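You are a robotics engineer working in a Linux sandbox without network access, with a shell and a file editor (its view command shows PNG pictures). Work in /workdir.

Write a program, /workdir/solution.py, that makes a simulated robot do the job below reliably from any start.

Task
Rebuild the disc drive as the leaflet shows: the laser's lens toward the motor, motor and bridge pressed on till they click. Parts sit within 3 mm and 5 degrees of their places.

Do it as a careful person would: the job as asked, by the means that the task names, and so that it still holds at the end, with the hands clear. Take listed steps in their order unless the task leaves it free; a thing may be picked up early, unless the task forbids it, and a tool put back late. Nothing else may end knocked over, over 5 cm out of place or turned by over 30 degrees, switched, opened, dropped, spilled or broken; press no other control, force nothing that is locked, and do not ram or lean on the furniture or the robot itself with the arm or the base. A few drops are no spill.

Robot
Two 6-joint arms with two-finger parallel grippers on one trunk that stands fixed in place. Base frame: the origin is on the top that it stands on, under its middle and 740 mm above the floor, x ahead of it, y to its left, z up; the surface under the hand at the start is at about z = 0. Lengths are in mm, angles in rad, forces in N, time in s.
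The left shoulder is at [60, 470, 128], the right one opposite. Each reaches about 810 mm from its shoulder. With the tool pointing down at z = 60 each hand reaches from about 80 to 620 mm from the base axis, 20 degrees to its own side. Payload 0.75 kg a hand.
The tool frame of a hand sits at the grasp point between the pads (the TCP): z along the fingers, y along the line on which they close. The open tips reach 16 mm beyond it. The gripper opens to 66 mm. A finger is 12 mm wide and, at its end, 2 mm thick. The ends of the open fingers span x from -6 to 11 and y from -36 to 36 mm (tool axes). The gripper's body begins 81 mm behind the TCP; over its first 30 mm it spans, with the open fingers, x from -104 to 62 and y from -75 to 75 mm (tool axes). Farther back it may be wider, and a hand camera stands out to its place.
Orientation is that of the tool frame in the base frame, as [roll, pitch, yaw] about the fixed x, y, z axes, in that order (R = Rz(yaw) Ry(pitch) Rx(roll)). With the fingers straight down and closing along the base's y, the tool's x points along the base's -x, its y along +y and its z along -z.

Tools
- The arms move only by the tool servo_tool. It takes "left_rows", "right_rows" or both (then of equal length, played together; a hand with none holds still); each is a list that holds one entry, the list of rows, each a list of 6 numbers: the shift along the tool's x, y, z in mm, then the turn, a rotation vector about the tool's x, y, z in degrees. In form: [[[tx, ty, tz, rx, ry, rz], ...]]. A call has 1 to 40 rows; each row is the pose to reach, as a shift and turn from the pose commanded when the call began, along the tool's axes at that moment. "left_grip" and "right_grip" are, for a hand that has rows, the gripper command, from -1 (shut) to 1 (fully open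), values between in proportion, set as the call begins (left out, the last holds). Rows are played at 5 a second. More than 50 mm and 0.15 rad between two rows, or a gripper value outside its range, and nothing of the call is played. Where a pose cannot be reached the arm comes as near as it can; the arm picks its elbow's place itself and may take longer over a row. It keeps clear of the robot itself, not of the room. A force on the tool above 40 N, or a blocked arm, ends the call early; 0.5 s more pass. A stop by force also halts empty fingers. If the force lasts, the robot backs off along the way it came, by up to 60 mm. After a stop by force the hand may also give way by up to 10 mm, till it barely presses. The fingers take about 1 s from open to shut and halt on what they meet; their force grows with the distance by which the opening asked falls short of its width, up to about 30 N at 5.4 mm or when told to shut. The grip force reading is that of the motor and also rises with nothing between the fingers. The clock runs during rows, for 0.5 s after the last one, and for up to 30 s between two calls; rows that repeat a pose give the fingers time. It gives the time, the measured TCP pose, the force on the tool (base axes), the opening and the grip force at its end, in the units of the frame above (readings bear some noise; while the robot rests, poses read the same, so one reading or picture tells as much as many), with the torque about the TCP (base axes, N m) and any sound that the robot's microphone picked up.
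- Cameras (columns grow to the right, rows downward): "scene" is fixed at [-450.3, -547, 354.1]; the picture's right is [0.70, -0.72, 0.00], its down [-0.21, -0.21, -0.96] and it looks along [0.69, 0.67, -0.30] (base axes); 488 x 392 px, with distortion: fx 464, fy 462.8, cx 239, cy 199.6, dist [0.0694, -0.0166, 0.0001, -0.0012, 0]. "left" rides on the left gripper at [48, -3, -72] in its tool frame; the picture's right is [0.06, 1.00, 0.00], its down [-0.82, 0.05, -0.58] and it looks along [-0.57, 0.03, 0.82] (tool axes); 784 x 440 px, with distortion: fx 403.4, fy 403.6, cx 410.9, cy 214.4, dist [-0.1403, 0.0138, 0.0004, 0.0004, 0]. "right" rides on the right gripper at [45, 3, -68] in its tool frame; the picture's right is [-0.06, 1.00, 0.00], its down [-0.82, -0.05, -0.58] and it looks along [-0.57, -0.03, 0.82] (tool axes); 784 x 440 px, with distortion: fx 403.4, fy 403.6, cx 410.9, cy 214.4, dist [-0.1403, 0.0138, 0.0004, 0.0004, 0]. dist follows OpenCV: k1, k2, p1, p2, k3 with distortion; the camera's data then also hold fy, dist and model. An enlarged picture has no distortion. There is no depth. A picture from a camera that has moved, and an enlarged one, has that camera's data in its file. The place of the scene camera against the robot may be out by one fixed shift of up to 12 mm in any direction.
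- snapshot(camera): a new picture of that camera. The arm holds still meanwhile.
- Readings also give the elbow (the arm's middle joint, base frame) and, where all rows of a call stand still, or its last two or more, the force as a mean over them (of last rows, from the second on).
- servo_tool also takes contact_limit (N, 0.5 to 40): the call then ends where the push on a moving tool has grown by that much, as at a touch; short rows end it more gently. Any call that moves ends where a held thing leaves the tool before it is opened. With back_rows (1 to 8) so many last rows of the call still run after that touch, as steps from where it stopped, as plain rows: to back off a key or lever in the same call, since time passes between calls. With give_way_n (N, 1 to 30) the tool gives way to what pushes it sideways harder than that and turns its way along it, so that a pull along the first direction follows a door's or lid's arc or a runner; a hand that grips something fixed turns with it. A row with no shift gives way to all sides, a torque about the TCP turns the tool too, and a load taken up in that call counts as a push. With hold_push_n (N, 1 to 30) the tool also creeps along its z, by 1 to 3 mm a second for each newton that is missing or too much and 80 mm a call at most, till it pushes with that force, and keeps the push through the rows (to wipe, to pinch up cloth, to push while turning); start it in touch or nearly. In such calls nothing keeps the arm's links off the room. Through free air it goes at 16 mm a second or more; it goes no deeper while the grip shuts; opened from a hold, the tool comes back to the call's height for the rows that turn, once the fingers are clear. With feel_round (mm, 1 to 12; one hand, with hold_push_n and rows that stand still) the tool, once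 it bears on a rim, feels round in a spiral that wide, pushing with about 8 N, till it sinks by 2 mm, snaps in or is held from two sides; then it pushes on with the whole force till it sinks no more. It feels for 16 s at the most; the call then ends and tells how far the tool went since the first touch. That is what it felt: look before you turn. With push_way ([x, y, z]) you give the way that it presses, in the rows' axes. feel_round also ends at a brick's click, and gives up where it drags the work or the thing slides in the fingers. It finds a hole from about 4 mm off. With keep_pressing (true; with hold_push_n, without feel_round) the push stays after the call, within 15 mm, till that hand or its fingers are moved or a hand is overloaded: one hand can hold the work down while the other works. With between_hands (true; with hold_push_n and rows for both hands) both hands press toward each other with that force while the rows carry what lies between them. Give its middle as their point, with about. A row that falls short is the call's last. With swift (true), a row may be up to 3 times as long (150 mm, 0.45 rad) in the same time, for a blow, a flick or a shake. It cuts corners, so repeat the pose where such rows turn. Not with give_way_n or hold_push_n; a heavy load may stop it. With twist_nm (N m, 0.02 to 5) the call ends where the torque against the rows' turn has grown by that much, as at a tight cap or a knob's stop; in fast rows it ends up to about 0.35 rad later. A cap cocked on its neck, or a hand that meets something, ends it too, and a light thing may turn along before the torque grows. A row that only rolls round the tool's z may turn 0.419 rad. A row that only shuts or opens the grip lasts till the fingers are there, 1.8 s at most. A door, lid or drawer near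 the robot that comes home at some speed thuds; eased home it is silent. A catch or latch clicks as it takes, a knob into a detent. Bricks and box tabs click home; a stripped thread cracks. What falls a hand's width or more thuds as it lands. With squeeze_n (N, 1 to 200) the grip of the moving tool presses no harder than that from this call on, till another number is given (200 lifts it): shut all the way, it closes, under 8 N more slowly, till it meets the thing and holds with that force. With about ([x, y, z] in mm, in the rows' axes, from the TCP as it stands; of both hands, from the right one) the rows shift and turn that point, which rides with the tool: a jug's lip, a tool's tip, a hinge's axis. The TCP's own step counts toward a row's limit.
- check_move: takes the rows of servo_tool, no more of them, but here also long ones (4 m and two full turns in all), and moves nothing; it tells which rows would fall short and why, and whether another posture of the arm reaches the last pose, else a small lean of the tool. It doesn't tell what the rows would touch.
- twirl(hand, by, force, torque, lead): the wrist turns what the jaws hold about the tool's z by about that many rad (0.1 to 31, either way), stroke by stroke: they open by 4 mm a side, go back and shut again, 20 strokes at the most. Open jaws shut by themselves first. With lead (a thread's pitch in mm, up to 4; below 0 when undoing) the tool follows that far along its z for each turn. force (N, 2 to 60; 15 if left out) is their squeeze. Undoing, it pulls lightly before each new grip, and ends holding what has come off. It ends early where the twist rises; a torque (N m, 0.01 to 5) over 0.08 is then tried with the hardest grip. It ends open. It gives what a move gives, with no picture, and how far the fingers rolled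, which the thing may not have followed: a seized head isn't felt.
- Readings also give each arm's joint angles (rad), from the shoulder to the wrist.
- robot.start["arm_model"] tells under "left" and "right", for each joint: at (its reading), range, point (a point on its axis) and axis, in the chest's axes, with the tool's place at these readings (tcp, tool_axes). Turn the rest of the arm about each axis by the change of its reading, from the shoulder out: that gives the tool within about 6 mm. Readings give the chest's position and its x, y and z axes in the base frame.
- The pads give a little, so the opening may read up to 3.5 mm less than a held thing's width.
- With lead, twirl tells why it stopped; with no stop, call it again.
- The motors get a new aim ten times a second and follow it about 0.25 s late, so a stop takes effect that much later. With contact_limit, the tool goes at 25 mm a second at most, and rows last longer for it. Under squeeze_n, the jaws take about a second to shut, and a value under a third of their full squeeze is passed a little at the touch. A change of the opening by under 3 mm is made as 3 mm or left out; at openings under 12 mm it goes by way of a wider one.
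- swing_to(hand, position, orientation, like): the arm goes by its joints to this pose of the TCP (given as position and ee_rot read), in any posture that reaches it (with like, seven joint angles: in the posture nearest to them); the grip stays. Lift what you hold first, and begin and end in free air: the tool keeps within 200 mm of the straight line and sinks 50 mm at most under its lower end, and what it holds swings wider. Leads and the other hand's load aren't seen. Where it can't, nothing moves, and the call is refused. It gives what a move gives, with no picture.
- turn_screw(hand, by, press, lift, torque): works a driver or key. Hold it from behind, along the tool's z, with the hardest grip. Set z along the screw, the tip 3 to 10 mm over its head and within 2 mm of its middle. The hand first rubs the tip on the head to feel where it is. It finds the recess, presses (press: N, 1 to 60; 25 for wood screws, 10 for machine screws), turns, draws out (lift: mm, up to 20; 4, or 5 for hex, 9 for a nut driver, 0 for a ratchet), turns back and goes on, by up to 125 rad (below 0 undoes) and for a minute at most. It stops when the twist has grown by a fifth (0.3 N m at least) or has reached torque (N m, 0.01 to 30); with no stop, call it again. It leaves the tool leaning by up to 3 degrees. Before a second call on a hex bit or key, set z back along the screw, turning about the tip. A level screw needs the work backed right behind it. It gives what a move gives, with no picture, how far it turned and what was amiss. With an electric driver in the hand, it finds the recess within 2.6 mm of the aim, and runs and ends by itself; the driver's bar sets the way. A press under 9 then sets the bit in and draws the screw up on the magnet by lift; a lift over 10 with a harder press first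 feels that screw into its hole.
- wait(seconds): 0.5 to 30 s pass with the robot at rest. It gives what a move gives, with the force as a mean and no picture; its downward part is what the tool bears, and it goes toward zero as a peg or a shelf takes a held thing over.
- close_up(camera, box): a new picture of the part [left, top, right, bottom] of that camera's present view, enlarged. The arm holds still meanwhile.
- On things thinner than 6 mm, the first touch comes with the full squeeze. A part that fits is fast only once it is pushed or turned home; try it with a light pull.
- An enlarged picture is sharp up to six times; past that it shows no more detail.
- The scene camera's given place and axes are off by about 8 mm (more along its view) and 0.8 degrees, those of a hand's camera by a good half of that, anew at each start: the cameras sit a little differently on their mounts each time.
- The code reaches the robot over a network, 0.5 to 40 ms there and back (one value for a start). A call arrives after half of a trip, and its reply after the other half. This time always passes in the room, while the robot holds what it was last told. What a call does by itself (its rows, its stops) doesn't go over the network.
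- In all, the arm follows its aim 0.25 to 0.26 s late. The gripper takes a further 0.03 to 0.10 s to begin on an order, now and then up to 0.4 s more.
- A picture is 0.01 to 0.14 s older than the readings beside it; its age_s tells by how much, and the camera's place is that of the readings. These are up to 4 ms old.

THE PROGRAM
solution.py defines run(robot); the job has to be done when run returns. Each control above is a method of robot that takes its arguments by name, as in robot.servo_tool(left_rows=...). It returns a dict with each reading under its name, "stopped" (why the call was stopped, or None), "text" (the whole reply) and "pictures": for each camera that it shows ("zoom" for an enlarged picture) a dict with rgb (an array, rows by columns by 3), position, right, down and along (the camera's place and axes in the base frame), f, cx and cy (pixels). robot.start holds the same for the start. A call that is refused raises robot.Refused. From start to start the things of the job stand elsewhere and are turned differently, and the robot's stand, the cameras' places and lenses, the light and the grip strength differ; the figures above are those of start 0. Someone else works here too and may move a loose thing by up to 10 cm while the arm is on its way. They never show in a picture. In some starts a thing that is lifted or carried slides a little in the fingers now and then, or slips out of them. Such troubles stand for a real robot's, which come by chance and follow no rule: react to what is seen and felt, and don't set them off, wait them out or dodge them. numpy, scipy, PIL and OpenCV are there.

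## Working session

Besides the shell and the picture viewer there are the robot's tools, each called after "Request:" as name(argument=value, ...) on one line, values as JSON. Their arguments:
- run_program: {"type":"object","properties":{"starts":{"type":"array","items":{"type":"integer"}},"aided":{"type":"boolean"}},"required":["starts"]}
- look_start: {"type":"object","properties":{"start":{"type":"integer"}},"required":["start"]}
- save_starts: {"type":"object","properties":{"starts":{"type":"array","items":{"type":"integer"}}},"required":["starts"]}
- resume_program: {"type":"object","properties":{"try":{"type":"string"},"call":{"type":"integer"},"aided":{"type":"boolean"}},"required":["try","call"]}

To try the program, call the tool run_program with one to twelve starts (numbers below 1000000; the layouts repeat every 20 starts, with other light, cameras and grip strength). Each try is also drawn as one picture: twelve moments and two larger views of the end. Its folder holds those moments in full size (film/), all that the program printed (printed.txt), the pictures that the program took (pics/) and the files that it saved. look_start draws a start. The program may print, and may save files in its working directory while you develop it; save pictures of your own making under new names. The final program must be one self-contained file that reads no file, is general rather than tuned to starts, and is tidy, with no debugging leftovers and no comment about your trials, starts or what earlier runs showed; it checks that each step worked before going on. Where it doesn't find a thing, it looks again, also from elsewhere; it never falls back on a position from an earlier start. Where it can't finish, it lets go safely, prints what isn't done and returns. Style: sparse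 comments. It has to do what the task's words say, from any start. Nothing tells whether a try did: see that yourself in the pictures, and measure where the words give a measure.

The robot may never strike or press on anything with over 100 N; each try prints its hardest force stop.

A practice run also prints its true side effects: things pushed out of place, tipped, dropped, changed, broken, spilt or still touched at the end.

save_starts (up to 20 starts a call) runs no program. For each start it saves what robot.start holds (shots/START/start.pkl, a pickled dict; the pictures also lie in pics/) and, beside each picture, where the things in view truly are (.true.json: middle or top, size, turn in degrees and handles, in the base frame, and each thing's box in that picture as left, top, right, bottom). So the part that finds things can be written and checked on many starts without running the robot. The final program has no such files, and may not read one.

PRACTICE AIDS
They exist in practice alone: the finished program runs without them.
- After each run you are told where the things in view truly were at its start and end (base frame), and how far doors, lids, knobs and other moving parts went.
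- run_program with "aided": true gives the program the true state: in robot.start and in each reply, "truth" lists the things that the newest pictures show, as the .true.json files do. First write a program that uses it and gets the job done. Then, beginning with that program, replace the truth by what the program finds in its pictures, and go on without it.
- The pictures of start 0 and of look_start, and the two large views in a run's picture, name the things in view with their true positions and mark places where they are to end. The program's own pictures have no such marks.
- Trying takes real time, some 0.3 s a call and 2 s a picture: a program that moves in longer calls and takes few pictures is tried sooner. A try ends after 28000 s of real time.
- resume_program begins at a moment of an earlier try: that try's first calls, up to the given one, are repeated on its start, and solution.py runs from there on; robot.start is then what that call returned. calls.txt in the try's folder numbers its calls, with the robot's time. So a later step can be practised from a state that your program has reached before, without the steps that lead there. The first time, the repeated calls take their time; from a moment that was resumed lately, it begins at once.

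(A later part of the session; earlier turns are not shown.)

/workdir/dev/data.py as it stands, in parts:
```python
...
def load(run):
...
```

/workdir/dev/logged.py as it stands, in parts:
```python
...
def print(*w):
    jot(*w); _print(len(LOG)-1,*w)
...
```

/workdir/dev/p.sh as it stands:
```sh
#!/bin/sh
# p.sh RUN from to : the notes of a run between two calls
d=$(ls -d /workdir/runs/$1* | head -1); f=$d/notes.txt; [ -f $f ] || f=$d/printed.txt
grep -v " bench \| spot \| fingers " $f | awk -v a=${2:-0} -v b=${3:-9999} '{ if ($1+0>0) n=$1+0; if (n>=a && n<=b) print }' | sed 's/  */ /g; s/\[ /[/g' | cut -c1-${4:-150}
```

```bash
cd /workdir && dev/p.sh 017_start101 25 170 190
```

```text
28 search 74.7 right [-142. -366. 197.] ['deck', 'bridge', 'damper', 'laser block']
31 shaken 0.76 0.9
31 known bridge [86. 221.2 15.5] yaw 0.4 tilt 0.5 q 0.42 (e 0.59 m 0.62 c 0.52)
31 known damper [-90.3 -241.6 7. ] yaw 28.5 tilt 0.5 q 0.72 (e 0.83 m 0.83 c 0.76)
31 known damper [-113.4 -177.1 7.1] yaw 23.0 tilt 0.4 q 0.74 (e 0.84 m 0.85 c 0.77)
31 known disc clamp [-8.9 -197.1 6.9] yaw 3.2 tilt 0.5 q 0.51 (e 0.73 m 0.74 c 0.49)
31 known damper [144.3 -238.1 6.3] yaw 1.5 tilt 0.4 q 0.73 (e 0.86 m 0.87 c 0.72)
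31 known small gear [110.6 -310.6 6.4] yaw 34.8 tilt 0.2 q 0.68 (e 0.75 m 0.73 c 0.83)
31 known large gear [46.6 -128.8 11.7] yaw 14.9 tilt 0.1 q 0.73 (e 0.84 m 0.85 c 0.75)
31 known motor [96.6 -257. 6.5] yaw -2.5 tilt 0.6 q 0.84 (e 0.93 m 0.93 c 0.81)
31 known deck [-50.4 232. 15.9] yaw -0.0 tilt 0.2 q 0.45 (e 0.61 m 0.63 c 0.56)
31 known damper [-160.3 -335.5 6. ] yaw -8.1 tilt 0.2 q 0.56 (e 0.68 m 0.68 c 0.70)
31 known laser block [-28.1 -286.9 7.6] yaw 50.1 tilt 0.3 q 0.66 (e 0.84 m 0.83 c 0.61)
31 ===== damper t 110.4
31 plan right cost 4.7 seat tool [-114. -177. 28.] [0.03 0.17 -0.99] [-0.12 -0.98 -0.17]
36 inspect damper [-113. -175. 6.2] yaw 0.9 tilt 1.2 q 0.73 (e 0.81 m 0.83 c 0.80) moved [0.4 2. -0.9]
36 plan right cost 4.5 seat tool [-113. -175. 29.] [0.05 0.19 -0.98] [-0.24 -0.95 -0.19]
39 take miss [0.3 -0.8 -0.3] None [0.5 0.6 2.4]
40 gripped 11.6 6.3
46 in hand damper score 0.69 m 0.69 n 68 change [1.4 0.3 -5.1 -7.7 -1.2 -39.7] open 11.6 True
46 line up [-3.7 -0.9 37. ] turn 1.5
49 in hand damper score 0.69 m 0.71 n 68 change [-0.5 -0.3 0.9 5.5 0.8 29.8] open 11.6 True
49 line up [0.4 1.7 23.2] turn 0.7
51 in hand damper score 0.67 m 0.65 n 67 change [2.4 0.3 -3.9 3.1 -0.2 10.7] open 11.6 True
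51 line up [-1.8 -2.7 27.8] turn 0.8
trouble: the damper has shifted in the fingers
56 in hand damper score 0.66 m 0.64 n 69 change [-3.3 -0.4 5.8 3.8 1.1 24.7] open 11.6 True
61 inspect damper [-69.1 -149.6 9. ] yaw 179.5 tilt 1.5 q 0.71 (e 0.80 m 0.80 c 0.79) moved [-1.1 -1.1 -0.4]
61 plan right cost 6.7 seat tool [-90. -242. 28.] [0.06 0.16 -0.99] [-0.28 -0.95 -0.17]
64 inspect damper [-89.8 -239.7 6.6] yaw 0.7 tilt 1.1 q 0.73 (e 0.81 m 0.83 c 0.81) moved [0.5 1.8 -0.3]
64 plan right cost 5.9 seat tool [-90. -240. 29.] [0.05 0.19 -0.98] [-0.24 -0.95 -0.19]
67 take miss [-0.6 0.1 -0.1] None [-0.9 0.7 3.6]
68 gripped 12.6 3.0
74 in hand damper score 0.75 m 0.76 n 78 change [0.4 -0.3 -0.6 -0. 1.3 0.3] open 12.4 True
74 line up [-1.9 0.6 33.6] turn 1.2
77 in hand damper score 0.77 m 0.78 n 77 change [2.3 0.3 -3.9 7.8 -1.1 36.2] open 12.4 True
77 line up [-1.6 -2.5 27.9] turn 0.4
79 in hand damper score 0.76 m 0.77 n 77 change [-0.2 -0. 0.3 -5.2 0.3 -27.2] open 12.4 True
79 line up [-0.4 1.3 24.8] turn 0.2
81 in hand damper score 0.80 m 0.80 n 79 change [0.1 -0. -0.1 5.5 -0.3 27.6] open 12.4 True
81 line up [-1.2 -0.2 24.3] turn 0.3
85 in hand damper score 0.75 m 0.76 n 78 change [-1.7 -0.2 3. 0.5 0.7 5.4] open 12.4 True
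85 line up [0.3 2.6 21.5] turn 0.6
87 in hand damper score 0.75 m 0.76 n 79 change [-0.1 -0. 0.2 0.1 0.1 0.3] open 12.4 True
87 line up [-0.6 0.7 24.3] turn 0.7
89 in hand damper score 0.72 m 0.75 n 79 change [0.6 0.1 -1.3 -0.5 -0.2 0. ] open 12.6 True
89 lowered to 12.7 [0.1 0.3 12.5] turn 1.1 force [2.4 4.1 2.2] None
91 in hand damper score 0.67 m 0.70 n 80 change [0.5 0.2 -0.8 -0.6 -0.4 -1.6] open 12.6 True
91 lowered to -1.5 [-0.4 -0.3 2.1] turn 1.0 force [1.4 1.9 3.3] None
95 verify damper [48. 42. 10.6] yaw -0.0 tilt 1.0 q 0.72 (e 0.89 m 0.89 c 0.67) off [-0. 0. -0.7]
95 ===== damper t 201.1
95 plan right cost 5.0 seat tool [144. -238. 29.] [0.15 0.09 -0.98] [-0.84 -0.52 -0.18]
98 inspect damper [148.1 -236.9 11.4] yaw 0.0 tilt 0.1 q 0.00 (e 0.07 m 0.07 c 0.00) moved [3.8 1.1 5.1]
trouble: the damper is not where it was seen
98 plan right cost 4.1 seat tool [80. -196. 30.] [0.12 0.15 -0.98] [-0.65 -0.74 -0.19]
101 inspect damper [80.8 -191.5 6.7] yaw -0.2 tilt 0.7 q 0.67 (e 0.75 m 0.77 c 0.79) moved [1. 3.8 -3. ]
101 plan right cost 3.2 seat tool [81. -192. 27.] [0.13 0.13 -0.98] [-0.7 -0.69 -0.19]
104 take miss [-0.9 -2. -1.1] None [-3. -2.6 6.1]
105 take miss [-0.9 -2. -1.1] None [-4.6 -6. 5.8]
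106 take miss [-0.8 -1.8 -1.2] None [-7.1 -8. 6.3]
107 gripped 11.8 4.8
111 in hand damper score 0.66 m 0.67 n 69 change [1.7 0.2 -1.4 -0.3 1.3 1. ] open 11.8 True
111 line up [-0.6 -0.6 32.7] turn 1.3
115 in hand damper score 0.70 m 0.68 n 69 change [1.1 0.1 -1.9 1.7 -1.1 5.8] open 11.8 True
115 line up [-1.2 1. 28.5] turn 0.4
117 in hand damper score 0.66 m 0.65 n 68 change [0.2 0. -0.2 0.9 0.5 7.5] open 11.8 True
117 line up [-0.3 1. 24.6] turn 0.1
120 in hand damper score 0.67 m 0.66 n 68 change [-0.6 0. 0.9 -4.3 -0.2 -22.5] open 11.8 True
120 line up [0.5 0.8 24.3] turn 0.6
122 in hand damper score 0.70 m 0.70 n 71 change [0. -0.2 0.2 0.1 7.1 1. ] open 12.0 True
122 lowered to 12.7 [0.9 1.9 17.6] turn 7.0 force [0.6 0.4 8.6] None
124 in hand damper score 0.70 m 0.71 n 69 change [0.6 0.2 -0.9 -0.3 1.1 1.4] open 11.8 True
124 line up [-0.1 2.1 29. ] turn 8.0
trouble: the damper has shifted in the fingers
129 in hand damper score 0.69 m 0.69 n 68 change [-0.6 -0.3 1. 0.1 0. -0.6] open 11.8 True
134 inspect damper [-88.9 -209.1 16.5] yaw 0.0 tilt 0.0 q 0.00 (e 0.00 m 0.00 c 0.00) moved [0.3 -1.1 5.6]
134 plan right cost 7.7 seat tool [-156. -330. 25.] [-0.18 -0.23 -0.96] [-0.59 -0.75 0.29]
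137 inspect damper [-160. -334.8 3.3] yaw 178.6 tilt 1.4 q 0.57 (e 0.68 m 0.75 c 0.71) moved [0.1 0.6 -2.7]
137 plan right cost 6.9 seat tool [-155. -330. 23.] [-0.19 -0.2 -0.96] [-0.7 -0.66 0.27]
140 take miss [0.5 -0. 2.3] it bears on something [1.5 -0.4 15.7]
141 gripped 20.8 3.4
143 plan left cost 6.4 seat tool [-70. -148. 30.] [0.02 -0.28 -0.96] [0.01 0.96 -0.28]
152 inspect damper [-69.1 -149.2 8.3] yaw -0.8 tilt 0.4 q 0.80 (e 0.89 m 0.90 c 0.80) moved [0.1 0.5 -0.7]
152 plan left cost 3.2 seat tool [-69. -147. 29.] [-0. -0.3 -0.95] [0.01 0.95 -0.3 ]
155 take miss [3. -0.3 1.5] None [-1.6 8.2 0.6]
156 take miss [-0. -1.5 0. ] None [-1.1 6.3 1.1]
157 take miss [-0. -1.6 -0.1] None [0. -3.1 0.8]
158 gripped 13.0 3.0
163 in hand damper score 0.80 m 0.78 n 72 change [-2.5 -0.1 -3.3 -1.6 -0.8 -4.5] open 12.8 True
163 line up [1. 0.8 36.8] turn 1.2
trouble: the damper has shifted in the fingers
167 in hand damper score 0.89 m 0.89 n 74 change [-1. 0.2 2.1 0.1 1. -1. ] open 12.8 True
```

```bash
cd /workdir && dev/p.sh 017_start101 165 330 170 | grep -v "in hand\|line up"; echo; dev/p.sh 017_start135 225 330 170 | grep -v "in hand\|line up" | head -30
```

```text
172 inspect damper [-68.1 -146.5 8.4] yaw -2.0 tilt 0.5 q 0.80 (e 0.90 m 0.91 c 0.79) moved [0. 1.9 0.2]
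172 plan right cost 10.7 seat tool [-154. -331. 23.] [-0.23 -0.13 -0.96] [-0.85 -0.46 0.27]
178 inspect damper [-160. -334.9 3.3] yaw -25.1 tilt 3.2 q 0.59 (e 0.69 m 0.75 c 0.73) moved [-0.1 0.1 -0. ]
178 plan right cost 9.1 seat tool [-155. -330. 23.] [-0.19 -0.19 -0.96] [-0.8 -0.54 0.26]
181 take miss [0.1 0.1 -1. ] None [-0.1 1.1 3.8]
182 gripped 13.0 5.2
192 lowered to 12.7 [-0.5 -0.2 10.6] turn 1.0 force [1. 2.4 3.4] None
194 lowered to -1.5 [-0.4 -0.7 -0.1] turn 1.3 force [2. 0.9 8.2] None
198 verify damper [-48.4 42. 9.1] yaw 0.1 tilt 2.0 q 0.71 (e 0.85 m 0.85 c 0.69) off [-0.4 0. -2.2]
198 ===== damper t 360.6
198 plan right cost 4.0 seat tool [-68. -144. 28.] [0. -0.01 -1. ] [-0.03 -1. 0.01]
203 inspect damper [-68. -146.5 6.9] yaw -178.0 tilt 1.0 q 0.66 (e 0.75 m 0.78 c 0.77) moved [0.2 -0.1 -1.5]
203 plan right cost 2.6 seat tool [-68. -144. 26.] [-0. 0.02 -1. ] [0.04 -1. -0.02]
206 take miss [-0.5 -0.3 -0.2] None [1.1 1.5 3.5]
207 gripped 12.0 5.8
218 lowered to 12.7 [-0.5 0.2 12.9] turn 1.1 force [0.5 0.3 2.8] None
220 lowered to -1.5 [-0.5 0.3 0.3] turn 1.1 force [3. 5. 9.4] None
224 verify damper [47.7 2.8 11.2] yaw -0.0 tilt 1.2 q 0.74 (e 0.91 m 0.92 c 0.65) off [-0.3 0.8 -0.1]
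224 ===== damper t 400.1
224 plan right cost 4.0 seat tool [-92. -123. 26.] [-0.03 0. -1. ] [-0.98 -0.2 0.03]
232 inspect damper [-95.4 -131.5 14.3] yaw -98.6 tilt 89.2 q 0.82 (e 0.97 m 0.97 c 0.86) moved [0.2 -1.8 1.5]
232 plan right cost 10.5 rest tool [-93. -113. 27.] [-0.08 -0.51 -0.86] [-0.13 -0.85 0.52]
238 inspect damper [-93.8 -120. 13.8] yaw 81.6 tilt 88.6 q 0.63 (e 0.78 m 0.81 c 0.83) moved [-0.2 -0.5 -0.4]
238 plan right cost 32.3 rest tool [-95. -128. 30.] [0.02 0.15 -0.99] [-0.14 -0.98 -0.15]
243 inspect damper [-95.3 -130. 11.9] yaw -98.4 tilt 89.5 q 0.72 (e 0.88 m 0.90 c 0.82) moved [0.3 1.9 -2. ]
243 plan right cost 14.2 rest tool [-93. -112. 24.] [-0.08 -0.52 -0.85] [-0.12 -0.84 0.52]
251 inspect damper [-93.8 -120.4 13.9] yaw 81.6 tilt 88.5 q 0.63 (e 0.78 m 0.82 c 0.84) moved [-0.2 -2.2 2.1]
251 plan right cost 32.3 rest tool [-95. -128. 30.] [0.02 0.15 -0.99] [-0.14 -0.98 -0.15]
259 inspect damper [-95.3 -130. 12. ] yaw -98.6 tilt 89.7 q 0.75 (e 0.91 m 0.92 c 0.83) moved [0.2 2.2 -2.1]
259 plan right cost 14.2 rest tool [-93. -112. 24.] [-0.08 -0.52 -0.85] [-0.13 -0.84 0.53]
263 inspect damper [-93.7 -120.5 13.9] yaw 81.8 tilt 88.8 q 0.62 (e 0.76 m 0.80 c 0.84) moved [-0.2 -2.3 2.1]
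263 plan right cost 32.3 rest tool [-95. -129. 30.] [0.02 0.15 -0.99] [-0.14 -0.98 -0.15]
270 inspect damper [-95.2 -129.9 11.6] yaw -98.3 tilt 89.4 q 0.71 (e 0.87 m 0.88 c 0.82) moved [0.2 2.4 -2.4]
270 plan right cost 15.5 rest tool [-93. -112. 24.] [-0.08 -0.52 -0.85] [-0.12 -0.84 0.52]
279 inspect damper [-93.8 -120.2 14.2] yaw 81.6 tilt 88.8 q 0.62 (e 0.77 m 0.80 c 0.83) moved [-0.3 -2.2 2.6]
279 plan right cost 32.3 rest tool [-95. -128. 31.] [0.02 0.15 -0.99] [-0.14 -0.98 -0.15]
trouble: the damper could not be approached
279 plan right cost 34.3 rest tool [-95. -128. 31.] [0.02 0.15 -0.99] [-0.14 -0.98 -0.15]
285 inspect damper [-95.3 -130.4 12.5] yaw -98.7 tilt 89.6 q 0.75 (e 0.91 m 0.92 c 0.84) moved [0.2 1.7 -1.7]
285 plan right cost 15.1 rest tool [-93. -112. 25.] [-0.08 -0.52 -0.85] [-0.13 -0.84 0.52]
289 inspect damper [-93.7 -120.3 14. ] yaw 81.6 tilt 88.8 q 0.63 (e 0.77 m 0.81 c 0.84) moved [-0.2 -1.8 1.6]
289 plan right cost 34.3 rest tool [-95. -128. 30.] [0.02 0.15 -0.99] [-0.14 -0.98 -0.15]
295 inspect damper [-95.3 -130.1 12. ] yaw -98.6 tilt 89.8 q 0.71 (e 0.87 m 0.89 c 0.83) moved [0.2 2.1 -2.1]
295 plan right cost 16.1 rest tool [-92. -112. 24.] [-0.08 -0.52 -0.85] [-0.13 -0.84 0.53]
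299 inspect damper [-93.7 -120.4 14. ] yaw 81.5 tilt 88.6 q 0.62 (e 0.77 m 0.81 c 0.83) moved [-0.3 -2.2 2.1]
299 plan right cost 34.3 rest tool [-95. -128. 30.] [0.02 0.15 -0.99] [-0.15 -0.98 -0.15]
306 inspect damper [-95.2 -129.8 11.5] yaw -98.6 tilt 89.5 q 0.73 (e 0.89 m 0.90 c 0.83) moved [0.3 2.4 -2.5]
306 plan right cost 18.3 rest tool [-92. -112. 24.] [-0.08 -0.52 -0.85] [-0.13 -0.84 0.52]
310 inspect damper [-93.7 -120.4 13.9] yaw 81.8 tilt 88.5 q 0.63 (e 0.78 m 0.82 c 0.84) moved [-0.3 -2.4 2.5]
310 plan right cost 34.3 rest tool [-95. -128. 30.] [0.02 0.15 -0.99] [-0.14 -0.98 -0.15]
317 inspect damper [-95.2 -129.9 11.5] yaw -98.4 tilt 89.3 q 0.71 (e 0.87 m 0.89 c 0.83) moved [0.2 2.4 -2.5]
317 plan right cost 17.8 rest tool [-93. -112. 24.] [-0.08 -0.51 -0.85] [-0.13 -0.85 0.52]
321 inspect damper [-93.7 -120.2 14.5] yaw 81.8 tilt 88.6 q 0.63 (e 0.77 m 0.81 c 0.83) moved [-0.3 -2.2 3. ]
321 plan right cost 33.3 rest tool [-92. -134. 29.] [-0.14 0.54 -0.83] [-0.26 -0.83 -0.49]
trouble: the damper could not be approached
321 plan right cost 35.3 rest tool [-92. -134. 29.] [-0.14 0.54 -0.83] [-0.26 -0.83 -0.49]
324 inspect damper [-95.8 -130. 13.1] yaw -97.9 tilt 88.8 q 0.67 (e 0.84 m 0.85 c 0.80) moved [-0.4 2.1 -1.4]
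324 plan right cost 15.6 rest tool [-93. -112. 26.] [-0.07 -0.51 -0.86] [-0.12 -0.85 0.51]

231 lowered to 12.7 [-0.6 0.3 11.6] turn 4.0 force [0.3 0.3 4. ] None
233 lowered to -1.5 [-0.9 0. 0.2] turn 3.3 force [0. -1.8 6.1] None
237 verify damper [-48.6 1.8 11.4] yaw -0.0 tilt 0.8 q 0.81 (e 0.94 m 0.95 c 0.75) off [-0.6 -0.2 0.1]
237 ===== small gear t 391.8
237 plan right cost 10.6 seat tool [177. -295. 21.] [-0.5 0.02 -0.86] [-0.85 -0.19 0.49]
237 plan right cost 10.6 seat tool [177. -295. 21.] [-0.5 0.02 -0.86] [-0.85 -0.19 0.49]
237 plan right cost 10.6 seat tool [177. -295. 21.] [-0.5 0.02 -0.86] [-0.85 -0.19 0.49]
237 plan right cost 10.6 seat tool [177. -295. 21.] [-0.5 0.02 -0.86] [-0.85 -0.19 0.49]
237 plan right cost 10.6 seat tool [177. -295. 21.] [-0.5 0.02 -0.86] [-0.85 -0.19 0.49]
237 plan right cost 10.6 seat tool [177. -295. 21.] [-0.5 0.02 -0.86] [-0.85 -0.19 0.49]
237 plan right cost 10.6 seat tool [177. -295. 21.] [-0.5 0.02 -0.86] [-0.85 -0.19 0.49]
237 plan right cost 10.6 seat tool [177. -295. 21.] [-0.5 0.02 -0.86] [-0.85 -0.19 0.49]
237 plan right cost 10.6 seat tool [177. -295. 21.] [-0.5 0.02 -0.86] [-0.85 -0.19 0.49]
trouble: the small gear could not be approached
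237 plan right cost 12.6 seat tool [177. -295. 21.] [-0.5 0.02 -0.86] [-0.85 -0.19 0.49]
237 plan right cost 12.6 seat tool [177. -295. 21.] [-0.5 0.02 -0.86] [-0.85 -0.19 0.49]
237 plan right cost 12.6 seat tool [177. -295. 21.] [-0.5 0.02 -0.86] [-0.85 -0.19 0.49]
237 plan right cost 12.6 seat tool [177. -295. 21.] [-0.5 0.02 -0.86] [-0.85 -0.19 0.49]
237 plan right cost 12.6 seat tool [177. -295. 21.] [-0.5 0.02 -0.86] [-0.85 -0.19 0.49]
237 plan right cost 12.6 seat tool [177. -295. 21.] [-0.5 0.02 -0.86] [-0.85 -0.19 0.49]
237 plan right cost 12.6 seat tool [177. -295. 21.] [-0.5 0.02 -0.86] [-0.85 -0.19 0.49]
237 plan right cost 12.6 seat tool [177. -295. 21.] [-0.5 0.02 -0.86] [-0.85 -0.19 0.49]
237 plan right cost 12.6 seat tool [177. -295. 21.] [-0.5 0.02 -0.86] [-0.85 -0.19 0.49]
trouble: the small gear could not be approached
237 plan right cost 14.6 seat tool [177. -295. 21.] [-0.5 0.02 -0.86] [-0.85 -0.19 0.49]
237 plan right cost 14.6 seat tool [177. -295. 21.] [-0.5 0.02 -0.86] [-0.85 -0.19 0.49]
237 plan right cost 14.6 seat tool [177. -295. 21.] [-0.5 0.02 -0.86] [-0.85 -0.19 0.49]
237 plan right cost 14.6 seat tool [177. -295. 21.] [-0.5 0.02 -0.86] [-0.85 -0.19 0.49]
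237 plan right cost 14.6 seat tool [177. -295. 21.] [-0.5 0.02 -0.86] [-0.85 -0.19 0.49]
237 plan right cost 14.6 seat tool [177. -295. 21.] [-0.5 0.02 -0.86] [-0.85 -0.19 0.49]
```

```bash
cd /workdir && dev/p.sh 017_start118 105 330 170 | grep -v "in hand\|line up"; echo; dev/p.sh 017_start116 100 200 170 | grep -v "in hand\|line up" | head -50
```

```text
trouble: the damper has shifted in the fingers
109 shaken 0.51 0.75
114 inspect damper [89.9 -335.5 10.2] yaw 0.4 tilt 1.6 q 0.67 (e 0.75 m 0.77 c 0.80) moved [-0. -0.6 0.2]
114 plan right cost 8.4 seat tool [-47. -365. 18.] [0. 0. -1.] [-0.88 0.47 -0. ]
117 inspect damper [-48.6 -349.1 8.2] yaw 85.7 tilt 89.9 q 0.81 (e 0.97 m 0.96 c 0.84) moved [0.3 8.4 5.5]
117 plan right cost 36.7 rest tool [-49. -358. 24.] [0.01 0.17 -0.98] [-0.07 -0.98 -0.17]
121 inspect damper [-49.8 -361.2 8.3] yaw -93.5 tilt 89.4 q 0.70 (e 0.88 m 0.88 c 0.80) moved [-0.3 -0.1 0.2]
121 plan right cost 15.1 rest tool [-49. -348. 24.] [-0.03 -0.52 -0.85] [0.05 0.85 -0.52]
125 inspect damper [-48.3 -349.9 7.1] yaw 85.9 tilt 89.2 q 0.73 (e 0.91 m 0.91 c 0.79) moved [0.6 -0.6 -1.3]
125 plan right cost 36.7 rest tool [-49. -358. 23.] [0.01 0.16 -0.99] [-0.07 -0.98 -0.16]
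129 inspect damper [-50. -361.3 8.6] yaw -93.8 tilt 89.5 q 0.68 (e 0.85 m 0.86 c 0.80) moved [-0.8 0.5 1.5]
129 plan right cost 15.1 rest tool [-49. -348. 24.] [-0.03 -0.52 -0.85] [0.06 0.85 -0.52]
133 inspect damper [-48.4 -350.6 6.5] yaw 85.9 tilt 88.9 q 0.71 (e 0.90 m 0.90 c 0.78) moved [0.8 -1.2 -2.1]
133 plan right cost 36.7 rest tool [-49. -359. 23.] [0.01 0.15 -0.99] [-0.07 -0.99 -0.16]
137 inspect damper [-49.9 -361.2 8.3] yaw -93.6 tilt 89.5 q 0.70 (e 0.86 m 0.87 c 0.81) moved [-0.7 1.4 1.8]
137 plan right cost 15.1 rest tool [-49. -348. 24.] [-0.03 -0.52 -0.85] [0.05 0.85 -0.52]
141 inspect damper [-48.4 -349.8 7.1] yaw 85.9 tilt 89.4 q 0.72 (e 0.90 m 0.90 c 0.79) moved [0.7 -0.5 -1.2]
141 plan right cost 36.7 rest tool [-49. -358. 23.] [0.01 0.16 -0.99] [-0.07 -0.98 -0.16]
145 inspect damper [-49.9 -361.3 8.6] yaw -93.8 tilt 89.2 q 0.69 (e 0.86 m 0.87 c 0.80) moved [-0.6 0.4 1.5]
145 plan right cost 15.1 rest tool [-49. -348. 24.] [-0.03 -0.52 -0.86] [0.06 0.85 -0.52]
trouble: the damper could not be approached
145 plan right cost 10.1 seat tool [-99. -326. 29.] [-0. 0.02 -1. ] [0.69 -0.72 -0.02]
148 inspect damper [-97.4 -329.1 8.9] yaw -2.0 tilt 1.3 q 0.68 (e 0.76 m 0.77 c 0.80) moved [-0.4 -1.3 -0.4]
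148 plan right cost 8.2 seat tool [-99. -328. 28.] [-0.01 0.02 -1. ] [0.68 -0.73 -0.02]
151 take miss [0.3 -0. 0.2] None [0.8 1. 2.2]
152 gripped 13.0 3.6
trouble: the damper has shifted in the fingers
170 inspect damper [-100.5 -328.4 8.9] yaw -2.1 tilt 1.4 q 0.71 (e 0.80 m 0.81 c 0.79) moved [-2.1 -0.3 -1.9]
170 plan right cost 11.6 seat tool [92. -335. 30.] [0.03 0.01 -1. ] [-0.96 -0.26 -0.03]
174 inspect damper [90.2 -335.5 9.6] yaw 1.0 tilt 1.7 q 0.66 (e 0.73 m 0.73 c 0.80) moved [0.3 0. -0.6]
174 plan right cost 9.8 seat tool [92. -335. 29.] [0.03 -0.01 -1. ] [-0.96 -0.28 -0.03]
177 take miss [-0.6 1. 0.6] None [1.6 -0.4 3. ]
178 gripped 11.5 6.3
189 lowered to 12.7 [-0.6 0.1 10.6] turn 0.3 force [-0.7 -0.3 2.8] None
191 lowered to -1.5 [-0.3 0.5 -0.2] turn 0.7 force [0.4 2. 3.2] None
195 verify damper [-48.4 41.9 11. ] yaw -0.0 tilt 1.4 q 0.76 (e 0.87 m 0.89 c 0.75) off [-0.4 -0.1 -0.3]
195 ===== damper t 364.4
195 plan right cost 11.1 rest tool [-49. -348. 24.] [-0.03 -0.52 -0.86] [0.06 0.85 -0.52]
202 inspect damper [-48.6 -350.6 6.4] yaw 86.2 tilt 89.2 q 0.72 (e 0.90 m 0.91 c 0.78) moved [0.5 -1.2 -2.2]
202 plan right cost 32.7 rest tool [-49. -359. 23.] [0.01 0.16 -0.99] [-0.07 -0.99 -0.16]
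206 inspect damper [-49.9 -361.4 8.8] yaw -93.8 tilt 89.4 q 0.71 (e 0.88 m 0.89 c 0.80) moved [-0.5 1.1 2.3]
206 plan right cost 11.1 rest tool [-49. -348. 24.] [-0.03 -0.52 -0.85] [0.06 0.85 -0.52]
210 inspect damper [-48.6 -349.5 7.4] yaw 85.9 tilt 89.5 q 0.73 (e 0.91 m 0.91 c 0.80) moved [0.5 -0. -1.4]
210 plan right cost 32.7 rest tool [-49. -358. 24.] [0.01 0.16 -0.99] [-0.07 -0.98 -0.16]
214 inspect damper [-49.9 -361.3 8.4] yaw -93.8 tilt 89.4 q 0.70 (e 0.87 m 0.88 c 0.80) moved [-0.5 0.2 1. ]
214 plan right cost 11.1 rest tool [-49. -348. 24.] [-0.03 -0.52 -0.85] [0.06 0.85 -0.52]
218 inspect damper [-48.6 -350. 7. ] yaw 86.1 tilt 89.2 q 0.70 (e 0.88 m 0.88 c 0.79) moved [0.4 -0.7 -1.4]
218 plan right cost 32.7 rest tool [-49. -358. 23.] [0.01 0.16 -0.99] [-0.07 -0.98 -0.16]
222 inspect damper [-49.8 -361.6 9.2] yaw -93.6 tilt 89.7 q 0.70 (e 0.87 m 0.87 c 0.80) moved [-0.4 0.3 2.2]
222 plan right cost 11.1 rest tool [-49. -348. 24.] [-0.03 -0.53 -0.85] [0.05 0.85 -0.53]
226 inspect damper [-48.9 -349.9 7. ] yaw 86.2 tilt 89.3 q 0.72 (e 0.90 m 0.91 c 0.79) moved [0.2 -0.3 -2.1]
226 plan right cost 32.7 rest tool [-49. -358. 23.] [0.01 0.16 -0.99] [-0.07 -0.98 -0.16]
230 inspect damper [-49.8 -361.3 8.5] yaw -93.6 tilt 89.5 q 0.68 (e 0.86 m 0.87 c 0.79) moved [-0.2 0.6 1.5]
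230 plan right cost 11.1 rest tool [-49. -348. 24.] [-0.03 -0.52 -0.85] [0.05 0.85 -0.52]
trouble: the damper could not be approached
230 plan right cost 6.0 seat tool [-102. -327. 28.] [-0.02 0.02 -1. ] [0.68 -0.73 -0.02]
233 inspect damper [-100.3 -327.2 9.4] yaw 176.1 tilt 1.4 q 0.67 (e 0.75 m 0.76 c 0.79) moved [0.2 1.2 0.5]
233 plan right cost 4.3 seat tool [-102. -325. 29.] [-0.01 0.02 -1. ] [0.66 -0.75 -0.02]
236 take miss [1.7 -0.5 0.3] None [0.1 0.8 3.7]
237 take miss [1. -0.9 -0.7] None [0.1 -0.3 3.2]
238 gripped 13.0 3.9
252 lowered to 12.7 [-0.6 0.1 12.1] turn 5.8 force [1.8 0.8 2.9] None
254 lowered to -1.5 [-0.1 -0.2 -0.2] turn 0.5 force [1.1 2.1 7. ] None
258 verify damper [47.7 2.1 10.2] yaw 0.0 tilt 0.9 q 0.70 (e 0.85 m 0.83 c 0.68) off [-0.3 0.1 -1.1]
258 ===== damper t 481.7
258 plan right cost 11.1 rest tool [-49. -348. 24.] [-0.03 -0.52 -0.85] [0.05 0.85 -0.52]
262 inspect damper [-48.6 -349.5 7.4] yaw 86.2 tilt 89.4 q 0.72 (e 0.90 m 0.90 c 0.79) moved [0.5 -0.2 -1.1]
262 plan right cost 32.7 rest tool [-49. -358. 24.] [0.01 0.16 -0.99] [-0.07 -0.98 -0.16]
266 inspect damper [-49.9 -361.1 8.1] yaw -93.6 tilt 89.2 q 0.70 (e 0.87 m 0.88 c 0.80) moved [-0.6 0.4 0.7]
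266 plan right cost 11.1 rest tool [-49. -347. 23.] [-0.03 -0.52 -0.86] [0.05 0.85 -0.52]
270 inspect damper [-48.7 -350.6 6.5] yaw 86.1 tilt 89.0 q 0.73 (e 0.91 m 0.92 c 0.78) moved [0.4 -1.5 -1.6]
270 plan right cost 32.7 rest tool [-49. -359. 23.] [0.01 0.16 -0.99] [-0.07 -0.99 -0.16]
274 inspect damper [-49.8 -361.3 8.4] yaw -93.5 tilt 89.3 q 0.71 (e 0.88 m 0.89 c 0.80) moved [-0.3 1.3 1.9]
274 plan right cost 11.1 rest tool [-49. -348. 24.] [-0.03 -0.52 -0.85] [0.05 0.85 -0.52]
278 inspect damper [-48.6 -350.5 6.5] yaw 86.1 tilt 88.8 q 0.72 (e 0.90 m 0.90 c 0.79) moved [0.4 -1.2 -1.8]
278 plan right cost 32.7 rest tool [-49. -359. 23.] [0.01 0.15 -0.99] [-0.07 -0.99 -0.15]
282 inspect damper [-49.9 -361.2 8.4] yaw -93.7 tilt 89.4 q 0.70 (e 0.87 m 0.88 c 0.80) moved [-0.5 1.3 1.8]
282 plan right cost 11.1 rest tool [-49. -348. 24.] [-0.03 -0.52 -0.85] [0.05 0.85 -0.52]
286 inspect damper [-48.6 -349.3 7.7] yaw 85.9 tilt 89.5 q 0.73 (e 0.90 m 0.90 c 0.80) moved [0.4 -0. -0.7]
286 plan right cost 32.7 rest tool [-49. -358. 24.] [0.01 0.16 -0.99] [-0.07 -0.98 -0.16]
290 inspect damper [-49.8 -361.3 8.4] yaw -93.7 tilt 89.2 q 0.70 (e 0.88 m 0.89 c 0.79) moved [-0.4 -0. 0.8]
290 plan right cost 11.1 rest tool [-49. -348. 24.] [-0.03 -0.52 -0.86] [0.05 0.85 -0.52]
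trouble: the damper could not be approached
290 plan right cost 13.1 rest tool [-49. -348. 24.] [-0.03 -0.52 -0.86] [0.05 0.85 -0.52]
294 inspect damper [-48.7 -349.7 7.2] yaw 86.0 tilt 89.2 q 0.72 (e 0.89 m 0.90 c 0.80) moved [0.2 -0.4 -1.2]
294 plan right cost 34.7 rest tool [-49. -358. 24.] [0.01 0.16 -0.99] [-0.07 -0.98 -0.16]
298 inspect damper [-49.9 -361.3 8.5] yaw -93.6 tilt 89.4 q 0.71 (e 0.89 m 0.90 c 0.80) moved [-0.3 0.4 1.2]
298 plan right cost 13.1 rest tool [-49. -348. 24.] [-0.03 -0.52 -0.85] [0.05 0.85 -0.52]
302 inspect damper [-48.8 -350.7 6.4] yaw 85.9 tilt 88.8 q 0.71 (e 0.89 m 0.90 c 0.79) moved [0.2 -1.3 -2.1]
302 plan right cost 34.7 rest tool [-49. -359. 23.] [0.01 0.15 -0.99] [-0.07 -0.99 -0.15]
306 inspect damper [-49.8 -361.6 8.9] yaw -93.7 tilt 89.6 q 0.71 (e 0.88 m 0.89 c 0.80) moved [-0.2 1.1 2.5]
306 plan right cost 13.1 rest tool [-49. -348. 24.] [-0.03 -0.52 -0.85] [0.06 0.85 -0.52]
310 inspect damper [-48.6 -349.1 7.7] yaw 86.2 tilt 89.4 q 0.71 (e 0.88 m 0.88 c 0.80) moved [0.4 0.5 -1.2]
310 plan right cost 34.7 rest tool [-49. -357. 24.] [0.01 0.16 -0.99] [-0.07 -0.98 -0.16]
314 inspect damper [-49.8 -361.4 8.8] yaw -93.5 tilt 89.4 q 0.71 (e 0.88 m 0.89 c 0.81) moved [-0.4 -0.3 1. ]
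314 plan right cost 13.1 rest tool [-49. -348. 24.] [-0.03 -0.52 -0.85] [0.05 0.85 -0.52]
318 inspect damper [-48.3 -349.1 7.8] yaw 86.2 tilt 89.7 q 0.73 (e 0.90 m 0.91 c 0.80) moved [0.8 0.3 -1. ]
318 plan right cost 34.7 rest tool [-49. -357. 24.] [0.01 0.17 -0.99] [-0.07 -0.98 -0.17]
322 inspect damper [-49.8 -361.3 8.5] yaw -93.6 tilt 89.3 q 0.67 (e 0.84 m 0.86 c 0.79) moved [-0.8 -0.2 0.8]
322 plan right cost 13.1 rest tool [-49. -348. 24.] [-0.03 -0.52 -0.85] [0.05 0.85 -0.52]
trouble: the damper could not be approached
322 plan right cost 15.1 rest tool [-49. -348. 24.] [-0.03 -0.52 -0.85] [0.05 0.85 -0.52]
326 inspect damper [-48.2 -349.1 7.8] yaw 86.0 tilt 89.5 q 0.71 (e 0.89 m 0.89 c 0.80) moved [0.9 0.2 -0.8]
326 plan right cost 36.7 rest tool [-49. -357. 24.] [0.01 0.16 -0.99] [-0.07 -0.98 -0.16]
330 inspect damper [-49.8 -361.2 8.3] yaw -93.6 tilt 89.3 q 0.70 (e 0.88 m 0.88 c 0.79) moved [-0.8 -0.1 0.5]
330 plan right cost 15.1 rest tool [-49. -348. 24.] [-0.03 -0.52 -0.85] [0.05 0.85 -0.52]

101 lowered to -1.5 [-0.4 -1. 0.8] turn 0.6 force [-1.9 -5.8 7.2] None
105 verify damper [-48.6 41.6 11.5] yaw 0.0 tilt 1.1 q 0.76 (e 0.93 m 0.94 c 0.67) off [-0.6 -0.4 0.2]
105 ===== damper t 180.1
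105 plan right cost 7.8 seat tool [-151. -324. 20.] [-0.42 -0.1 -0.9 ] [-0.88 -0.2 0.43]
110 inspect damper [-159.7 -325.7 2. ] yaw -150.9 tilt 3.2 q 0.58 (e 0.70 m 0.76 c 0.69) moved [0.3 0.2 2.4]
110 plan right cost 4.7 seat tool [-150. -323. 20.] [-0.44 -0.12 -0.89] [-0.87 -0.21 0.45]
111 plan right cost 8.8 seat tool [-153. -324. 23.] [-0.54 -0.15 -0.83] [0.81 0.19 -0.56]
115 inspect damper [-1.60e+02 -3.26e+02 2.00e-01] yaw -0.0 tilt 0.4 q 0.56 (e 0.75 m 0.74 c 0.56) moved [-0.5 -0.5 -1.8]
115 plan right cost 9.1 seat tool [-154. -324. 21.] [-0.5 -0.14 -0.85] [0.82 0.22 -0.52]
118 take miss [4.4 0.4 6.3] out of reach [0.4 0.5 2.8]
119 plan right cost 5.5 seat tool [-45. -224. 26.] [0.01 0.01 -1. ] [-0.7 -0.71 -0.01]
123 inspect damper [-47.3 -226.6 8.1] yaw -0.4 tilt 0.9 q 0.74 (e 0.82 m 0.84 c 0.80) moved [-0.6 -0.7 1.3]
123 plan right cost 3.7 seat tool [-46. -225. 28.] [0.01 0.01 -1. ] [-0.71 -0.7 -0.01]
126 take miss [0.1 -1.4 -0.2] None [0.2 1.3 3.1]
127 gripped 12.8 3.2
139 lowered to 12.7 [-0.5 -0.1 13.4] turn 0.6 force [0.8 0.2 2. ] None
141 lowered to -1.5 [-0.5 -0.2 -0.1] turn 0.9 force [-1.6 -4.3 5.9] None
145 verify damper [47.4 1.9 11.7] yaw -0.0 tilt 1.1 q 0.80 (e 0.93 m 0.94 c 0.73) off [-0.6 -0.1 0.4]
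145 ===== damper t 244.1
145 plan right cost 9.9 seat tool [-149. -326. 18.] [-0.52 -0. -0.85] [-0.85 0. 0.52]
149 inspect damper [-159.4 -325.7 1.3] yaw -179.7 tilt 1.1 q 0.60 (e 0.70 m 0.69 c 0.74) moved [0.6 0.3 1.1]
149 plan right cost 9.4 seat tool [-153. -324. 22.] [-0.51 -0.14 -0.85] [0.82 0.22 -0.53]
153 inspect damper [-1.605e+02 -3.261e+02 -1.000e-01] yaw -179.7 tilt 0.7 q 0.58 (e 0.78 m 0.76 c 0.56) moved [-1.1 -0.4 -1.5]
153 plan right cost 8.2 seat tool [-155. -324. 21.] [-0.51 -0.14 -0.85] [0.82 0.22 -0.53]
154 plan right cost 13.4 seat tool [-153. -326. 23.] [-0.62 -0.01 -0.78] [0.78 0. -0.62]
157 inspect damper [-1.604e+02 -3.257e+02 -2.000e-01] yaw -179.7 tilt 0.4 q 0.55 (e 0.74 m 0.73 c 0.54) moved [0. 0.4 -0. ]
157 plan right cost 11.6 seat tool [-153. -326. 23.] [-0.62 -0. -0.78] [0.78 0. -0.62]
158 plan right cost 12.8 seat tool [-169. -317. 17.] [0.43 -0.43 -0.79] [0.56 -0.55 0.61]
162 inspect damper [-159. -325.8 1.1] yaw 1.5 tilt 0.7 q 0.75 (e 0.86 m 0.86 c 0.75) moved [1.3 -0. 1.2]
162 plan right cost 11.8 seat tool [-168. -317. 18.] [0.45 -0.43 -0.78] [0.57 -0.54 0.62]
163 plan right cost 26.0 seat tool [-158. -318. 23.] [-0.06 -0.29 -0.95] [-0.23 -0.93 0.3 ]
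166 inspect damper [-159.1 -325.2 2.1] yaw 179.8 tilt 1.5 q 0.60 (e 0.72 m 0.78 c 0.70) moved [-0.1 0.4 1. ]
166 plan right cost 11.6 seat tool [-152. -324. 24.] [-0.26 -0.06 -0.96] [-0.93 -0.25 0.27]
169 inspect damper [-159.3 -325.2 2. ] yaw -179.9 tilt 0.3 q 0.57 (e 0.67 m 0.70 c 0.71) moved [-0.1 0.1 -0. ]
169 plan right cost 8.2 seat tool [-152. -323. 23.] [-0.28 -0.08 -0.96] [-0.92 -0.25 0.29]
170 plan right cost 18.5 seat tool [-157. -318. 23.] [-0.07 -0.28 -0.96] [-0.25 -0.92 0.29]
173 inspect damper [-159.3 -325.4 1.8] yaw 37.5 tilt 0.0 q 0.57 (e 0.69 m 0.71 c 0.70) moved [0. -0.2 -0.2]
173 plan right cost 10.7 rest tool [-148. -327. 20.] [-0.57 0.08 -0.82] [-0.81 0.11 0.57]
176 inspect damper [-159.2 -325.8 1.4] yaw -3.0 tilt 0.7 q 0.62 (e 0.72 m 0.72 c 0.74) moved [0.1 -0.3 -0.4]
176 plan right cost 10.0 seat tool [-148. -326. 20.] [-0.52 0.02 -0.85] [-0.85 0.05 0.52]
177 plan right cost 25.2 seat tool [-155. -319. 23.] [-0.17 -0.25 -0.95] [-0.52 -0.8 0.3 ]
trouble: the damper could not be approached
177 plan right cost 27.2 seat tool [-155. -319. 23.] [-0.17 -0.25 -0.95] [-0.52 -0.8 0.3 ]
180 inspect damper [-159.2 -325.6 2.2] yaw 180.0 tilt 0.0 q 0.55 (e 0.65 m 0.68 c 0.71) moved [-0. 0.1 0.8]
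180 plan right cost 18.4 seat tool [-156. -319. 24.] [-0.15 -0.25 -0.96] [-0.48 -0.83 0.29]
183 take miss [0.2 0.1 1.1] it bears on something [0.3 1.9 12.4]
184 gripped 15.8 3.8
trouble: the damper left the fingers
187 search 73.3 right [-144. -367. 191.] ['damper']
193 plan right cost 41.7 seat tool [-154. -326. 21.] [-0.14 -0.26 -0.96] [-0.44 -0.85 0.29]
```

```bash
cd /workdir/dev && cat t_chk.py data.py bundle.py | head -80; python3 - <<'E'
import pickle,glob,re,collections
C=collections.Counter()
for d in sorted(glob.glob('/workdir/runs/01[4-7]*')):
    try: log=pickle.load(open(d+'/log.pkl','rb'))
    except Exception as e: continue
    for i,(n,kw,r) in enumerate(log):
        t=r.get('text','')
        if (n=='check_move' and 'short' in t) or 'out of reach' in t:
            print(d[-12:],i,n,t[:330].replace('\n',' | '))
E
```

```text
from c_arm import *
def run(robot):
    a=Arm(robot,'right'); a.glide([pose(downward(60),(200,-250,130))],right_grip=28/33-1)
    for p in ((80,-351,4),(116,-347,4),(32,-327,4),(176,-361,12)):
      for yaw in range(0,360,20):
        for lean in (0,17,-17,31,-31,40,-40,50,-50):
          R=downward(yaw,lean); T=pose(R,np.array(p)+[0,0,5*np.sin(np.radians(abs(lean)))]-R@[2.8,0,16]); q=a.joints(T)
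          if (q<LOWEST).any() or (q>HIGHEST).any(): continue
          out=unit(T[:2,3]-[60,-470])
          if T[:2,2]@out>0.1: continue
          S=raised(T@pose(p=(0,0,-60)),70)
          way=[a.forward(a.q+(a.joints(S)-a.q)*f) for f in (.25,.5,.75,1)]+[T@pose(p=(0,0,-45)),T]
          back=inv(a.command); rows=[np.r_[(back@S)[:3,3],np.degrees(Rotation.from_matrix((back@S)[:3,:3]).as_rotvec())].round(3).tolist() for S in way]
          try: txt=robot.check_move(right_rows=[rows])['text']
          except robot.Refused as e: txt='REFUSED '+str(e)
          NOTES.append((p,yaw,lean,T,txt))
    print(len(NOTES))
import pickle,glob,json,cv2,numpy as np,os
from scipy.spatial.transform import Rotation as Rot
def load(run):
    d=glob.glob(f'/workdir/runs/{run}*')[0]
    log=pickle.load(open(d+'/log.pkl','rb'))
    files=sorted(glob.glob(d+'/pics/*.png'))
    files=[f for f in files if not os.path.basename(f).startswith('000_')]
    out={}; last=log[0][2]; k=0; cam=None
    for i,(name,kw,r) in enumerate(log):
        if 'left_position' in r: last=r
        if name in('snapshot','close_up'):
            f=files[k]; k+=1
            p=dict(list(r['pictures'].values())[0]); p['file']=f; p['hand']=kw['camera']; p['read']=last; p['call']=i; p['zoom']=name=='close_up'
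            out[int(os.path.basename(f).split('_')[0])]=p
    return log,out
def rgb(p):
    if 'rgb' not in p: p['rgb']=cv2.imread(p['file'])[:,:,::-1].copy()
    return p['rgb']
def Tof(p):
    T=np.eye(4); T[:3,:3]=Rot.from_matrix(np.array([p['right'],p['down'],p['along']]).T).as_matrix(); T[:3,3]=p['position']; return T
def Kof(p):
    return np.array([[p['f'],0,p['cx']],[0,p.get('fy',p['f']),p['cy']],[0,0,1.]]),np.array(p.get('dist',np.zeros(5)),float)
def rectify(p,T,z,x0,x1,y0,y1,s):
    K,D=Kof(p)
    xs=np.arange(x1,x0,-1/s); ys=np.arange(y1,y0,-1/s)
    X,Y=np.meshgrid(xs,ys,indexing='ij')
    P=np.stack([X,Y,np.full_like(X,z)],-1).reshape(-1,3)
    Pc=(P-T[:3,3])@T[:3,:3]
    uv=cv2.projectPoints(Pc,np.zeros(3),np.zeros(3),K,D)[0].reshape(*X.shape,2).astype(np.float32)
    im=cv2.remap(rgb(p)[:,:,::-1],uv[...,0],uv[...,1],cv2.INTER_CUBIC)
    for x in range(int(np.ceil(x0/10))*10,int(x1)+1,10):
        v=int((x1-x)*s); cv2.line(im,(0,v),(12,v),(0,255,255),1); cv2.putText(im,str(x),(14,v+4),0,0.35,(0,0,255),1)
        for y in range(int(np.ceil(y0/10))*10,int(y1)+1,10): cv2.circle(im,(int((y1-y)*s),v),1,(0,0,255),-1)
    for y in range(int(np.ceil(y0/10))*10,int(y1)+1,10):
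        u=int((y1-y)*s); cv2.line(im,(u,0),(u,12),(0,255,255),1); cv2.putText(im,str(y),(u-10,24),0,0.35,(0,0,255),1)
    return im
def pnp(p,P,uv):
    K,D=Kof(p); T0=np.linalg.inv(Tof(p))
    ok,r,t=cv2.solvePnP(np.array(P,float),np.array(uv,float),K,D,flags=cv2.SOLVEPNP_SQPNP)
    ok,r,t=cv2.solvePnP(np.array(P,float),np.array(uv,float),K,D,r,t,True)
    T=np.eye(4); T[:3,:3]=cv2.Rodrigues(r)[0]; T[:3,3]=t[:,0]
    e=cv2.projectPoints(np.array(P,float),r,t,K,D)[0][:,0]-uv
    return np.linalg.inv(T),e
import sys; sys.path[:0]=['/workdir/dev','/workdir/src']
from data import load,rgb
from a_vision import *
from mont import mont
np.set_printoptions(precision=2,suppress=True,linewidth=170)
def pic(p):
    rgb(p); q=Picture(p)
    if not p['zoom']:
        m=np.zeros(q.covered.shape,np.uint8); dy=(-18,-25) if p['hand']=='right' else (0,0)
        if p['hand']=='right': polys=[[(0,270),(265,148),(283,195),(210,440),(0,440)],[(548,132),(784,225),(784,440),(635,440),(538,180)]]
        else: polys=[[(0,185),(282,110),(290,160),(200,440),(0,440)],[(530,124),(784,205),(784,440),(600,440),(520,165)]]
        for a in polys: cv2.fillPoly(m,[np.array(a)],1)
        q.covered=m>0
    return q
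def draw(q,shape,T,others=(),s=1,crop=None,im=None):
    if im is None:
        im=cv2.resize((255*(q.rgb[:,:,::-1]/255.)**0.7).astype(np.uint8),None,fx=s,fy=s,interpolation=cv2.INTER_CUBIC)
    o=Outline(q,shape,T,others)
    if len(o.P)<2: return im
    o.seek(T,3); r,w,J=o.misfit(T,1.8); uv,n=o.drawn(T)
017_start116 111 check_move right hand would fall short: row 1 (row 1: the arm would meet the robot's body; short by 5.0 mm and 0.0 rad; no clear posture reaches the last pose from here; it does with the tool turned by [-0.227, -0.052, 0.122] rad about the base axes)
017_start116 118 servo_tool time_s: 202.6 | left_position: [327.6, 342.0, 231.6] | left_ee_rot: [-3.138, 0.005, 2.691] | left_ft_force: [0.0, 0.0, -0.7] | left_ft_torque: [-0.02, -0.01, -0.01] | left_opening: 66.1 | left_grasp_force: 0.0 | left_joint angles: [0.443, -0.209, 0.0, 1.789, 0.003, 1.559, -0.007] | left_elbow: [56.1, 472.1, 434.0] | right_position: [128.9, -350.6
017_start116 154 check_move right hand would fall short: row 2 (row 2: the arm would meet the robot's body; short by 3.0 mm and 0.0 rad; no clear posture reaches the last pose from here; it does with the tool turned by [-0.105, -0.209, 0.105] rad about the base axes)
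017_start116 158 check_move right hand would fall short: row 1 (row 1: the arm would meet the robot's body; short by 14.0 mm and 0.0 rad; no clear posture reaches the last pose from here; it does with the tool turned by [-0.192, 0.0, 0.175] rad about the base axes)
017_start116 163 check_move right hand would fall short: row 1 (row 1: the arm would meet the robot's body; short by 9.0 mm and 0.0 rad; no clear posture reaches the last pose from here; it does with the tool turned by [-0.175, -0.192, 0.0] rad about the base axes)
017_start116 170 check_move right hand would fall short: row 1 (row 1: the arm would meet the robot's body; short by 30.0 mm and 0.017 rad; no clear posture reaches the last pose from here; it does with the tool turned by [-0.244, -0.052, 0.087] rad about the base axes)
017_start116 177 check_move right hand would fall short: row 1 (row 1: the arm would meet the robot's body; short by 26.0 mm and 0.07 rad; no clear posture reaches the last pose from here; it does with the tool turned by [-0.227, 0.017, 0.14] rad about the base axes)
```

```bash
cd /workdir/dev && cat t_self4.py; cat t_plan.py | head -40; python3 - <<'E'
import pickle,re,collections,numpy as np
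D=pickle.load(open('self.pkl','rb'))
print(len(D),D[0])
C=collections.Counter()
for d in D:
    t=d[4] if isinstance(d[4],str) else str(d)
    C[(d[0],re.sub(r'[-\d.]+','#',t)[:90])]+=1
for k,v in sorted(C.items()): print(v,k)
E
```

```text
exec(open('/workdir/dev/t_self2.py').read().split('def seg')[0])
class S(Space):
    def __init__(s): pass
sp=S()
def disc(c,r,z):
    return np.vstack([column(c,k,1)+[0,0,z] for k in np.arange(r,30,-15)])
near=np.hypot(Ts[:,0,3]-60,Ts[:,1,3]+470)<260
for R,H in((72,95),(90,80),(100,70),(100,95),(110,60),(110,80)):
    t=np.linspace(0,2*np.pi,60,endpoint=False)
    cl=np.vstack([np.c_[60+r*np.cos(t),-470+r*np.sin(t),z+0*t] for r,z in [(R,z) for z in np.linspace(0,H,8)]+[(R-15,H),(R-30,H)]+[(50,z) for z in range(100,220,15)]])
    r=np.array([sp.clearance(raised(T,500),2*w,cloud=cl+[0,0,500]) for T,w in zip(Ts[near],W[near])]); b=bad[near]
    print(R,H,[(th,int((r[b]>th).sum()),int((r[~b]<th).sum())) for th in(-10,-5,0,5,10,15,20,25,30)])
from replay import *
from g_job import *
import glob,json,sys
import d_hand
NAMES={'rubber damper':DAMPER,'laser deck':DECK,'laser block':LASER,'large gear':LARGE_GEAR,'small gear':SMALL_GEAR,'disc clamp':CLAMP,'spindle motor':MOTOR,'clamp bridge':BRIDGE}
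def truth(n):
    T={}
    for f in glob.glob(f'/workdir/shots/{n}/pics/*.true.json'):
        for t in json.load(open(f))['things']: T[(t['name'],tuple(t['centre']))]=t
    return list(T.values())
for n in map(int,sys.argv[1:]):
    class R: start=pickle.load(open(f'/workdir/shots/{n}/start.pkl','rb'))
    J=Job(R); tr=truth(n); c=np.array([t for t in tr if t['name']=='drive chassis'][0]['centre'])*[1,1,0]
    ly=[t for t in tr if t['name']=='drive leaflet'][0]['centre'][1]-c[1]
    J.world.leaflet_ys=np.arange(ly-210,ly+211,15)
    for h in J.hands: h.x[:3]=c
    for t in tr:
        k=NAMES.get(t['name'])
        if k:
            Rm=spin(t['yaw']+90)@about_y(np.radians(t['tilt']))
            J.world.things.append(Thing(k,pose(Rm,np.array(t['centre'])-c-Rm@k.shape.centre),0.7))
    J.hand=J.hands[1]; print('start',n,c)
    for s in J.seats:
        th=J.loose(s.kind)
        if not th: continue
        th=th[0]; t0=time.time(); print(' ',s.kind.name,th.T[:3,3].round(),round(tilt(th.T)),end=' ')
        try:
            p=J.plan(th,s); J.hand=p.hand; place=p.goal@inv(th.T)@p.pick
            print('      place',place[:3,2].round(2),place[:3,0].round(2),'q',p.hand.posture(place),'%.1fs'%(time.time()-t0))
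        except Trouble as e: print(e)
        th.T,th.seat=s.T,s
357 (array([[-9.94612828e-01, -1.03659651e-01,  0.00000000e+00,
         1.97730295e+02],
       [-1.03659651e-01,  9.94612828e-01,  0.00000000e+00,
        -3.44347602e+02],
       [ 0.00000000e+00,  0.00000000e+00, -1.00000000e+00,
         2.00000000e+01],
       [ 0.00000000e+00,  0.00000000e+00,  0.00000000e+00,
         1.00000000e+00]]), 0, 0)Traceback (most recent call last):
  File "<stdin>", line 6, in <module>
IndexError: tuple index out of range
```

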